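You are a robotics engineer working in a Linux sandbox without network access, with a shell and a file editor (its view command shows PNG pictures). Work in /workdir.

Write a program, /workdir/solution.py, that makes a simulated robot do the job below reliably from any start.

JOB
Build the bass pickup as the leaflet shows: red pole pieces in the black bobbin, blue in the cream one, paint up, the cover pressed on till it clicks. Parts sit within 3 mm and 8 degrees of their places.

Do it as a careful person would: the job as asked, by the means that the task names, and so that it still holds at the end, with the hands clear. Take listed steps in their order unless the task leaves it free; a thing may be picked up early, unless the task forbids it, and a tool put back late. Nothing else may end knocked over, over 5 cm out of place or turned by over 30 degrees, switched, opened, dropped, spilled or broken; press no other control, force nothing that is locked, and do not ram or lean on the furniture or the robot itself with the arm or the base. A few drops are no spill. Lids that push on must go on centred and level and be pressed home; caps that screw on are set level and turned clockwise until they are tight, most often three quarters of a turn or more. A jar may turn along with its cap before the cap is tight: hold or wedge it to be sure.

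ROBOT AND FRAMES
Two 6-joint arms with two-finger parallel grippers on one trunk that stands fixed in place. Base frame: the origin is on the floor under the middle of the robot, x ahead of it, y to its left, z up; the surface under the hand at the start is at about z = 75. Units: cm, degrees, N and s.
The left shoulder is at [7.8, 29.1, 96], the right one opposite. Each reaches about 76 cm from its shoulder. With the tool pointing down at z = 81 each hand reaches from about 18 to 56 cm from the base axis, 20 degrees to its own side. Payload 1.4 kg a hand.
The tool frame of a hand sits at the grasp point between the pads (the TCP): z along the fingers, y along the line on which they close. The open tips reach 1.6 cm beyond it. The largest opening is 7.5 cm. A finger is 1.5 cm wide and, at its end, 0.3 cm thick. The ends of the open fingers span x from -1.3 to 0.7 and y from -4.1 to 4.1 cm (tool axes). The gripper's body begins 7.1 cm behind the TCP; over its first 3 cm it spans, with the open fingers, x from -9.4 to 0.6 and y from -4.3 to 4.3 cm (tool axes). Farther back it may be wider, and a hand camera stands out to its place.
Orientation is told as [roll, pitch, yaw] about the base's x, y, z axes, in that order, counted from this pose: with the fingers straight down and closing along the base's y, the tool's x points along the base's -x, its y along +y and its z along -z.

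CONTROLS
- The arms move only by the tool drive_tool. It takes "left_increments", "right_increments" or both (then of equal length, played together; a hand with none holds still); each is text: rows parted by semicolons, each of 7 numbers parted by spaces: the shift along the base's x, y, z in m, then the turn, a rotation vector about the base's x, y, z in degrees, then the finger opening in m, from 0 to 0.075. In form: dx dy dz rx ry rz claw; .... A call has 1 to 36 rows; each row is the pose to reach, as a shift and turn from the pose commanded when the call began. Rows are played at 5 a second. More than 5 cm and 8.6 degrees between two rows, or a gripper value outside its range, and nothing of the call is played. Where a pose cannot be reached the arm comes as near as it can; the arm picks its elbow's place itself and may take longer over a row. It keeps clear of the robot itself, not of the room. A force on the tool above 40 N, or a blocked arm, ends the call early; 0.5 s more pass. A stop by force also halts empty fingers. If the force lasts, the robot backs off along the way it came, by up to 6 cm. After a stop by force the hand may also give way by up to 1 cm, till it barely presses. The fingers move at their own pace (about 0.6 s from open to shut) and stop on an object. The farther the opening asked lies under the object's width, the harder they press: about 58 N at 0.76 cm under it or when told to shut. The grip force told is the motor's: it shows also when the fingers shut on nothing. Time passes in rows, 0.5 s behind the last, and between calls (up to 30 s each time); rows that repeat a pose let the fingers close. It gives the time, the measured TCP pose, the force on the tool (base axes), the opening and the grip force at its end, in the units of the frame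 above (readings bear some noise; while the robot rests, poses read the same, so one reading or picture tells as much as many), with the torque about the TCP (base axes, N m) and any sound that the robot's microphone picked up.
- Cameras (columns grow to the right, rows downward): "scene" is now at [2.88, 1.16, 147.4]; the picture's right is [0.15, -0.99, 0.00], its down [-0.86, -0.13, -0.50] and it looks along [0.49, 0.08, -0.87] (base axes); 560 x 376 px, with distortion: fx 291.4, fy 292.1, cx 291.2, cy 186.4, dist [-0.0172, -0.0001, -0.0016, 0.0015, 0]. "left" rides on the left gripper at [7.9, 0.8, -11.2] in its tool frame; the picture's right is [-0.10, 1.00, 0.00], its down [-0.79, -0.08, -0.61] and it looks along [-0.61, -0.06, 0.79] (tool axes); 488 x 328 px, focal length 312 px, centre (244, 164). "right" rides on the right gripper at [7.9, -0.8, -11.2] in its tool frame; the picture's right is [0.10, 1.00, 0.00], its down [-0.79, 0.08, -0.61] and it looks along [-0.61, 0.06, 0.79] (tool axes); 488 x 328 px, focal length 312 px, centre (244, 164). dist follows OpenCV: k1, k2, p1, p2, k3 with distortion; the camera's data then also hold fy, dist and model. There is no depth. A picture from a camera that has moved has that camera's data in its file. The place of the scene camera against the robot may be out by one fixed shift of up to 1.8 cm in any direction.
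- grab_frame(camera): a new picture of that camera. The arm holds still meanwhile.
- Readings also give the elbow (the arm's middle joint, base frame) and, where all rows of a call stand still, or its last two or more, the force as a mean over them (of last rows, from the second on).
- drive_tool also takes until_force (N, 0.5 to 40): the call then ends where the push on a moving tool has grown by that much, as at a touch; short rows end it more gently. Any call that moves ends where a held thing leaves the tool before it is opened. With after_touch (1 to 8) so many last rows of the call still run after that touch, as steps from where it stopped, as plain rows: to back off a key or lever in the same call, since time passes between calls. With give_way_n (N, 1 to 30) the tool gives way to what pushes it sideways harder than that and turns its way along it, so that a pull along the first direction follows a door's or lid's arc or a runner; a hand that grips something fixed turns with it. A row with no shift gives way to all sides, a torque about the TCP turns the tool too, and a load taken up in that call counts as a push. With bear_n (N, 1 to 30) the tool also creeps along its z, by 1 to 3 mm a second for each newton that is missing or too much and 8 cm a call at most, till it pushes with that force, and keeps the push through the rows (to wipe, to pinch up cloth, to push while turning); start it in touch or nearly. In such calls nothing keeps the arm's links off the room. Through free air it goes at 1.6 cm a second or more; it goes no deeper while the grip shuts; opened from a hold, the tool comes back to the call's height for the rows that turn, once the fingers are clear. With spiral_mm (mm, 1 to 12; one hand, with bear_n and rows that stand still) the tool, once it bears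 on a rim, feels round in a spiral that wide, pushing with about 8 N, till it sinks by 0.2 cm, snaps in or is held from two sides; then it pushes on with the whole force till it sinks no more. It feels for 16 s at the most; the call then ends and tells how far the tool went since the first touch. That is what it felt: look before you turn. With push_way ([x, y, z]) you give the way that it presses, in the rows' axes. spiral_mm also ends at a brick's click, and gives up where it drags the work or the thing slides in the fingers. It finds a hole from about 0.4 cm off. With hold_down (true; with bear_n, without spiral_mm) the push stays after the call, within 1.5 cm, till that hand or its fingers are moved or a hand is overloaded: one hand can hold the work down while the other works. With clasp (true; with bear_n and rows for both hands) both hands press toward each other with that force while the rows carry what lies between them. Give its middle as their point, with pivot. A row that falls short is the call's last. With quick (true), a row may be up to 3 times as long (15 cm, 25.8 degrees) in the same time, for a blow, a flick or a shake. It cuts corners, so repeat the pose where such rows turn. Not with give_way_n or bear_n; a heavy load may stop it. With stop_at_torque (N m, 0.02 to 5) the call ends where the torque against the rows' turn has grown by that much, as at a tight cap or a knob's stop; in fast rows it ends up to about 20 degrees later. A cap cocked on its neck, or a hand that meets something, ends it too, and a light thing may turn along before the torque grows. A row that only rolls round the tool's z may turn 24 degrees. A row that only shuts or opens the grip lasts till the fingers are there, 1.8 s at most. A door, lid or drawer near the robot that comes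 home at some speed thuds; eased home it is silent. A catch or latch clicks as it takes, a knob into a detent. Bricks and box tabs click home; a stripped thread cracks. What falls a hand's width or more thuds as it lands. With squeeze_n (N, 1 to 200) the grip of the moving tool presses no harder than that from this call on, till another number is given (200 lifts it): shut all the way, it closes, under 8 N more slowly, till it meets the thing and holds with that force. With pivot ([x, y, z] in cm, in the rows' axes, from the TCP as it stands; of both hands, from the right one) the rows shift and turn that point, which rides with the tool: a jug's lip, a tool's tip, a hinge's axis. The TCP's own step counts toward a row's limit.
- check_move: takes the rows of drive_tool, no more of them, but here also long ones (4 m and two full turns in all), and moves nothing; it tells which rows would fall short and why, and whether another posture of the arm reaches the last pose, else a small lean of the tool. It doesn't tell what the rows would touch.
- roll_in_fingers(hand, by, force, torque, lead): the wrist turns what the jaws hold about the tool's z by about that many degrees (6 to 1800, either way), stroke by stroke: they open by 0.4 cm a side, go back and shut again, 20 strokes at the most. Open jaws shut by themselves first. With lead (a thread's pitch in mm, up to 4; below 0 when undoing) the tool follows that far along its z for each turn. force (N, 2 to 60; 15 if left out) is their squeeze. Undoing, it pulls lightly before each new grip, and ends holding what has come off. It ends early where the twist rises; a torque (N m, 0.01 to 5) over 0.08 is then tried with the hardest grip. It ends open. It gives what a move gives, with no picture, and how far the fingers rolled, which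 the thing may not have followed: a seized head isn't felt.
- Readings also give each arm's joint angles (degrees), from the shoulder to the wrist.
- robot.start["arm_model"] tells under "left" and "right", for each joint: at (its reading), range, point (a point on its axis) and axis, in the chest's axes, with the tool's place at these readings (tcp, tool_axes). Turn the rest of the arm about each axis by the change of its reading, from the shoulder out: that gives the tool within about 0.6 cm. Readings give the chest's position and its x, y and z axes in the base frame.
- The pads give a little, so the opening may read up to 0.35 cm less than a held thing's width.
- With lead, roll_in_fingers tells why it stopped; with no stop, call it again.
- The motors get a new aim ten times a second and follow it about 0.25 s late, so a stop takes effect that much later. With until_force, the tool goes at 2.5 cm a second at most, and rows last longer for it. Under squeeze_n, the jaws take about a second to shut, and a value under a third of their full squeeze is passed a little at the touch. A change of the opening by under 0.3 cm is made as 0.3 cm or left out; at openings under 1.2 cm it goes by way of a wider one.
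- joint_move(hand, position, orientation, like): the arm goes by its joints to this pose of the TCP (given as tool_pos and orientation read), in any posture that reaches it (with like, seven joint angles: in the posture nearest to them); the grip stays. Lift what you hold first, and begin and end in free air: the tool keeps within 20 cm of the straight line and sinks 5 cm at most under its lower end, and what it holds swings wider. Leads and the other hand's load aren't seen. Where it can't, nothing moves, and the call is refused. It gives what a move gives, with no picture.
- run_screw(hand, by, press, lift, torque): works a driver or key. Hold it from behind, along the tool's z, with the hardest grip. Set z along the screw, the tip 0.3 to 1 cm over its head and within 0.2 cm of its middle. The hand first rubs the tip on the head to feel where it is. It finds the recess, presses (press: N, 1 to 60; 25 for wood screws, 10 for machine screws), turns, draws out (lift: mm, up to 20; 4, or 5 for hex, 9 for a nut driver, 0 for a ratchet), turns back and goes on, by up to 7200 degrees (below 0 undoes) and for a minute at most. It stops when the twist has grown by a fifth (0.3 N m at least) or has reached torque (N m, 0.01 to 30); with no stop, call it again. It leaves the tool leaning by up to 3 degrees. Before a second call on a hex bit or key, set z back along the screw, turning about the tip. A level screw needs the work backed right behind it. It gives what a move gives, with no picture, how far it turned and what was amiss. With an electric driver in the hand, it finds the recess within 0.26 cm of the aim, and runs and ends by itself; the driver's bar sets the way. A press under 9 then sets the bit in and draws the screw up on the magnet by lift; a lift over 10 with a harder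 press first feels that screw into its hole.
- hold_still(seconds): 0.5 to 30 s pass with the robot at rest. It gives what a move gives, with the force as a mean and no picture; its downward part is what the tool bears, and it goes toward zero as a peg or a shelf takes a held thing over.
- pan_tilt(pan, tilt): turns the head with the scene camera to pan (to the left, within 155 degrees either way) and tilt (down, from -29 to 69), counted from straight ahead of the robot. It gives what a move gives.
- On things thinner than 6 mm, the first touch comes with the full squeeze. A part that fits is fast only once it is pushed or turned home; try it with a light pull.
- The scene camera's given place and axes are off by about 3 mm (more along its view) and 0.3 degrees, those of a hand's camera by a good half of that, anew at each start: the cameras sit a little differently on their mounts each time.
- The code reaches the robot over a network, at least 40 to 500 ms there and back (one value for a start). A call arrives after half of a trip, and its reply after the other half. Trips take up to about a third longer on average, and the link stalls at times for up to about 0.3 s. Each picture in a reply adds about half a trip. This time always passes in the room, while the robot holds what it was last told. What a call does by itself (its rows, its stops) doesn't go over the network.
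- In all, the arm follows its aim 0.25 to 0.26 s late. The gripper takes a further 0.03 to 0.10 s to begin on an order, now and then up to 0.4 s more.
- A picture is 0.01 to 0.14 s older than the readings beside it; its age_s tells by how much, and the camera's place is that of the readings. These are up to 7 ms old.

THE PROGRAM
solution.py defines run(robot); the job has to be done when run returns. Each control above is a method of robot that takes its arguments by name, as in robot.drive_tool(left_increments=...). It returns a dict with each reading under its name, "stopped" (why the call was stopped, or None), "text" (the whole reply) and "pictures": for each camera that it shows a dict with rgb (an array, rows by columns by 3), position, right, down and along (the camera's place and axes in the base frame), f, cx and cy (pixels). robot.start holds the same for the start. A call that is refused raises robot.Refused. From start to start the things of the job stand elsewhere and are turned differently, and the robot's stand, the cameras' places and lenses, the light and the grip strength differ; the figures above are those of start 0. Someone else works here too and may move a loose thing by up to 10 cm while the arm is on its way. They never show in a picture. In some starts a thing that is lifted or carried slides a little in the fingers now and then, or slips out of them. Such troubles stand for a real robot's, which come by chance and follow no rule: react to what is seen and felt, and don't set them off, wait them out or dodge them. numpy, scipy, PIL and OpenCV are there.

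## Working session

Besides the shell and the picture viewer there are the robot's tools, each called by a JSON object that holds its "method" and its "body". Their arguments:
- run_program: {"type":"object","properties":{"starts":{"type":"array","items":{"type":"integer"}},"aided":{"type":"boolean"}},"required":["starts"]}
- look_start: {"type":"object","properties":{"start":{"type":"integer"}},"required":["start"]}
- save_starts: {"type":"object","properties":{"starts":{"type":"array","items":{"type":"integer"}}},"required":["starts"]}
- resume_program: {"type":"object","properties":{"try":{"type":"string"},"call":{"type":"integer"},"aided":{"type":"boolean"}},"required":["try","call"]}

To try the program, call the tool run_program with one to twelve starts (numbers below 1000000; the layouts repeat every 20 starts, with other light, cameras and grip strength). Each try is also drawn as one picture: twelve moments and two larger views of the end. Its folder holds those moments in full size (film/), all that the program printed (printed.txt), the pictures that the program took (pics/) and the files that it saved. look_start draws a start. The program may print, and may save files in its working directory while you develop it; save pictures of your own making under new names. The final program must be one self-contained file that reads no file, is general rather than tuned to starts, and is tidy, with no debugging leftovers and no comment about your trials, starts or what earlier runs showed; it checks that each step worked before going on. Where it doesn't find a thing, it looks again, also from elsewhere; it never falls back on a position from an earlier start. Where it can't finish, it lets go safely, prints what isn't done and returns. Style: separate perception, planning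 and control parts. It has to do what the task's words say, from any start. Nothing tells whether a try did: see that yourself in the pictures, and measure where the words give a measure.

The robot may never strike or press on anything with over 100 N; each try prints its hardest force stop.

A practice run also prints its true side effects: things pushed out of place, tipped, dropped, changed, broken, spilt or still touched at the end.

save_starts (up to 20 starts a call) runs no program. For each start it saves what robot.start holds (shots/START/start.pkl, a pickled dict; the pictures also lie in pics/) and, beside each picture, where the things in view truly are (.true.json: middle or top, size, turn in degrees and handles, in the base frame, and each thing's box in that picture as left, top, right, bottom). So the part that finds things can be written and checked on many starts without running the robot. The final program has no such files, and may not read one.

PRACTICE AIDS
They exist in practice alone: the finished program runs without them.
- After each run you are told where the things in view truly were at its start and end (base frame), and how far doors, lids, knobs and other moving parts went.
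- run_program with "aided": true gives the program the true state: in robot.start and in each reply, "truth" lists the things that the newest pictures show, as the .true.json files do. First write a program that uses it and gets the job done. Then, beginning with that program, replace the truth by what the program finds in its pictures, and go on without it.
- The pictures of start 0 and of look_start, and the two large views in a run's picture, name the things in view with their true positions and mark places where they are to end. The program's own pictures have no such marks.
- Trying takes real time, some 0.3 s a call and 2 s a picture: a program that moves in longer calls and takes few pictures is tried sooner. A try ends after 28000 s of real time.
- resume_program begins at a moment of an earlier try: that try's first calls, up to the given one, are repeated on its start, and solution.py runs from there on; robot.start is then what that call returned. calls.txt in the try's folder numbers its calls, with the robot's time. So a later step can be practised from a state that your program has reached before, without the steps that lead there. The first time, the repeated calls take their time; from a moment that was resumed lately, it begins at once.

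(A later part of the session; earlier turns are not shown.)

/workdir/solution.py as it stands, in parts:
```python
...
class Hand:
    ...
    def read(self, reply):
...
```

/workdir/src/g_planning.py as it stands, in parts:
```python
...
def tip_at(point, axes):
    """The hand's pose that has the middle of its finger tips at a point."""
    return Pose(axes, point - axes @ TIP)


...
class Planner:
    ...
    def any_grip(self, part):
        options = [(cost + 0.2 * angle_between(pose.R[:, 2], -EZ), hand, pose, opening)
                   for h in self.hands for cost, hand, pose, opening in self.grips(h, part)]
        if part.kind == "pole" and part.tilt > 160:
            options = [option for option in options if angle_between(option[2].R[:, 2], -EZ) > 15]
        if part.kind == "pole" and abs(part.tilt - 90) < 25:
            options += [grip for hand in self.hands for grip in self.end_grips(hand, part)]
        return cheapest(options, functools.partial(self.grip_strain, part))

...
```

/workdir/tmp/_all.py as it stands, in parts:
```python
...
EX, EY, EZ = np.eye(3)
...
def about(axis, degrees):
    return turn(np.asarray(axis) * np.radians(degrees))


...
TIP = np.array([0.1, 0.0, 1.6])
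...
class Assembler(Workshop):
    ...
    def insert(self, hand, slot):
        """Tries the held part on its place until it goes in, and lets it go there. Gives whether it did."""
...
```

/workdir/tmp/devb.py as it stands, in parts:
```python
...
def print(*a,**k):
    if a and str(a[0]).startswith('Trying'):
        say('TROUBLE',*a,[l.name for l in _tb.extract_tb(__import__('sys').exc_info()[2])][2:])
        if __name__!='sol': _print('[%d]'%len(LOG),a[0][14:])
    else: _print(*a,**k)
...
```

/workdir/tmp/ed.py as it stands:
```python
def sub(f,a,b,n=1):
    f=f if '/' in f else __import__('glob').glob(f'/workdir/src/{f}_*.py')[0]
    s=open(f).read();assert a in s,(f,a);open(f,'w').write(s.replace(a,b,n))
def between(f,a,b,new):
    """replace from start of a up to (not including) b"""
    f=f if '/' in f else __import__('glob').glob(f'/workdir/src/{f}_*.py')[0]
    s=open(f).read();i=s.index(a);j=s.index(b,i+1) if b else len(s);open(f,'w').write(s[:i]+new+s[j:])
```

```bash
kill -- -$(cat /tmp/bash_jobs.1000/4c574e56d11d/pid); cd /workdir; python3 - <<'E'
import sys; sys.path.insert(0,'tmp')
from ed import *
sub('g','''        if part.kind == "pole" and abs(part.tilt - 90) < 25:
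            options += [grip''','''        if part.kind == "pole" and abs(part.tilt - 90) < 25:  # askew, the closing fingers turn it straight
            options += [(cost + 15, hand, tip_at(pose(TIP), about(EZ, askew) @ pose.R), opening)
                        for cost, hand, pose, opening in options for askew in (12, -12)]
            options += [grip''')
E
grep -n "def any_grip" -A14 src/g_planning.py
sed -i 's/^for x,y in .*/for x,y in ((11.62,-2.4),(11.7,0),(11.7,2)):/; s/for hd in .*/for hd in (-20,-12,-8,0,12,20):/' tmp/gp2.py; timeout 500 python3 tmp/gp2.py 038_start215
```

```text
253:    def any_grip(self, part):
254-        options = [(cost + 0.2 * angle_between(pose.R[:, 2], -EZ), hand, pose, opening)
255-                   for h in self.hands for cost, hand, pose, opening in self.grips(h, part)]
256-        if part.kind == "pole" and part.tilt > 160:
257-            options = [option for option in options if angle_between(option[2].R[:, 2], -EZ) > 15]
258-        if part.kind == "pole" and abs(part.tilt - 90) < 25:  # askew, the closing fingers turn it straight
259-            options += [(cost + 15, hand, tip_at(pose(TIP), about(EZ, askew) @ pose.R), opening)
260-                        for cost, hand, pose, opening in options for askew in (12, -12)]
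261-            options += [grip for hand in self.hands for grip in self.end_grips(hand, part)]
262-        return cheapest(options, functools.partial(self.grip_strain, part))
263-
264-    def grip(self, part, slot):
265-        """The best grip on a part: one for a slot if there is any, else one to set it down with."""
266-        plan = slot and self.direct(part, slot)
267-        if plan:
11.62 -2.4: -20:88r p-37 g0.07 e16 | -12:84r p-37 g0.08 e22 | -8:73r p-37 g0.07 e15 | 0:69r p-40 g0.08 e29 | 12:67r p-37 g0.07 e27 | 20:80r p-34 g0.06 e20 | 15.9
11.7 0: -20:88l p-40 g0.06 e15 | -12:84l p-40 g0.14 e11 | -8:90r p-37 g0.07 e16 | 0:72r p-40 g0.08 e20 | 12:72r p-37 g0.05 e18 | 20:77r p-37 g0.05 e21 | 16.7
11.7 2: -20:81l p-37 g0.05 e13 | -12:77l p-40 g0.14 e20 | -8:74l p-40 g0.08 e18 | 0:79l p-40 g0.08 e11 | 12:93l p-40 g0.08 e12 | 20:81r p-37 g0.05 e13 | 20.3
```

```bash
cd /workdir; sha1sum solution.py bak/final_c10.py; wc -l solution.py; python3 -c "import ast;ast.parse(open('solution.py').read());print('parses')"; grep -nE "open\(|truth|pickle|imwrite|np\.save|np\.load|TODO|debug" solution.py | head; grep -niE "#.*(start [0-9]|trial|earlier run|try [0-9])" solution.py | head; ps aux | grep python | head
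```

```text
618813d83b5f1abbe532b4e23af1b471e4c658ad  solution.py
618813d83b5f1abbe532b4e23af1b471e4c658ad  bak/final_c10.py
2477 solution.py
parses
agent    12840  0.0  0.0   4320  2700 ?        S    18:24   0:00 grep python
```

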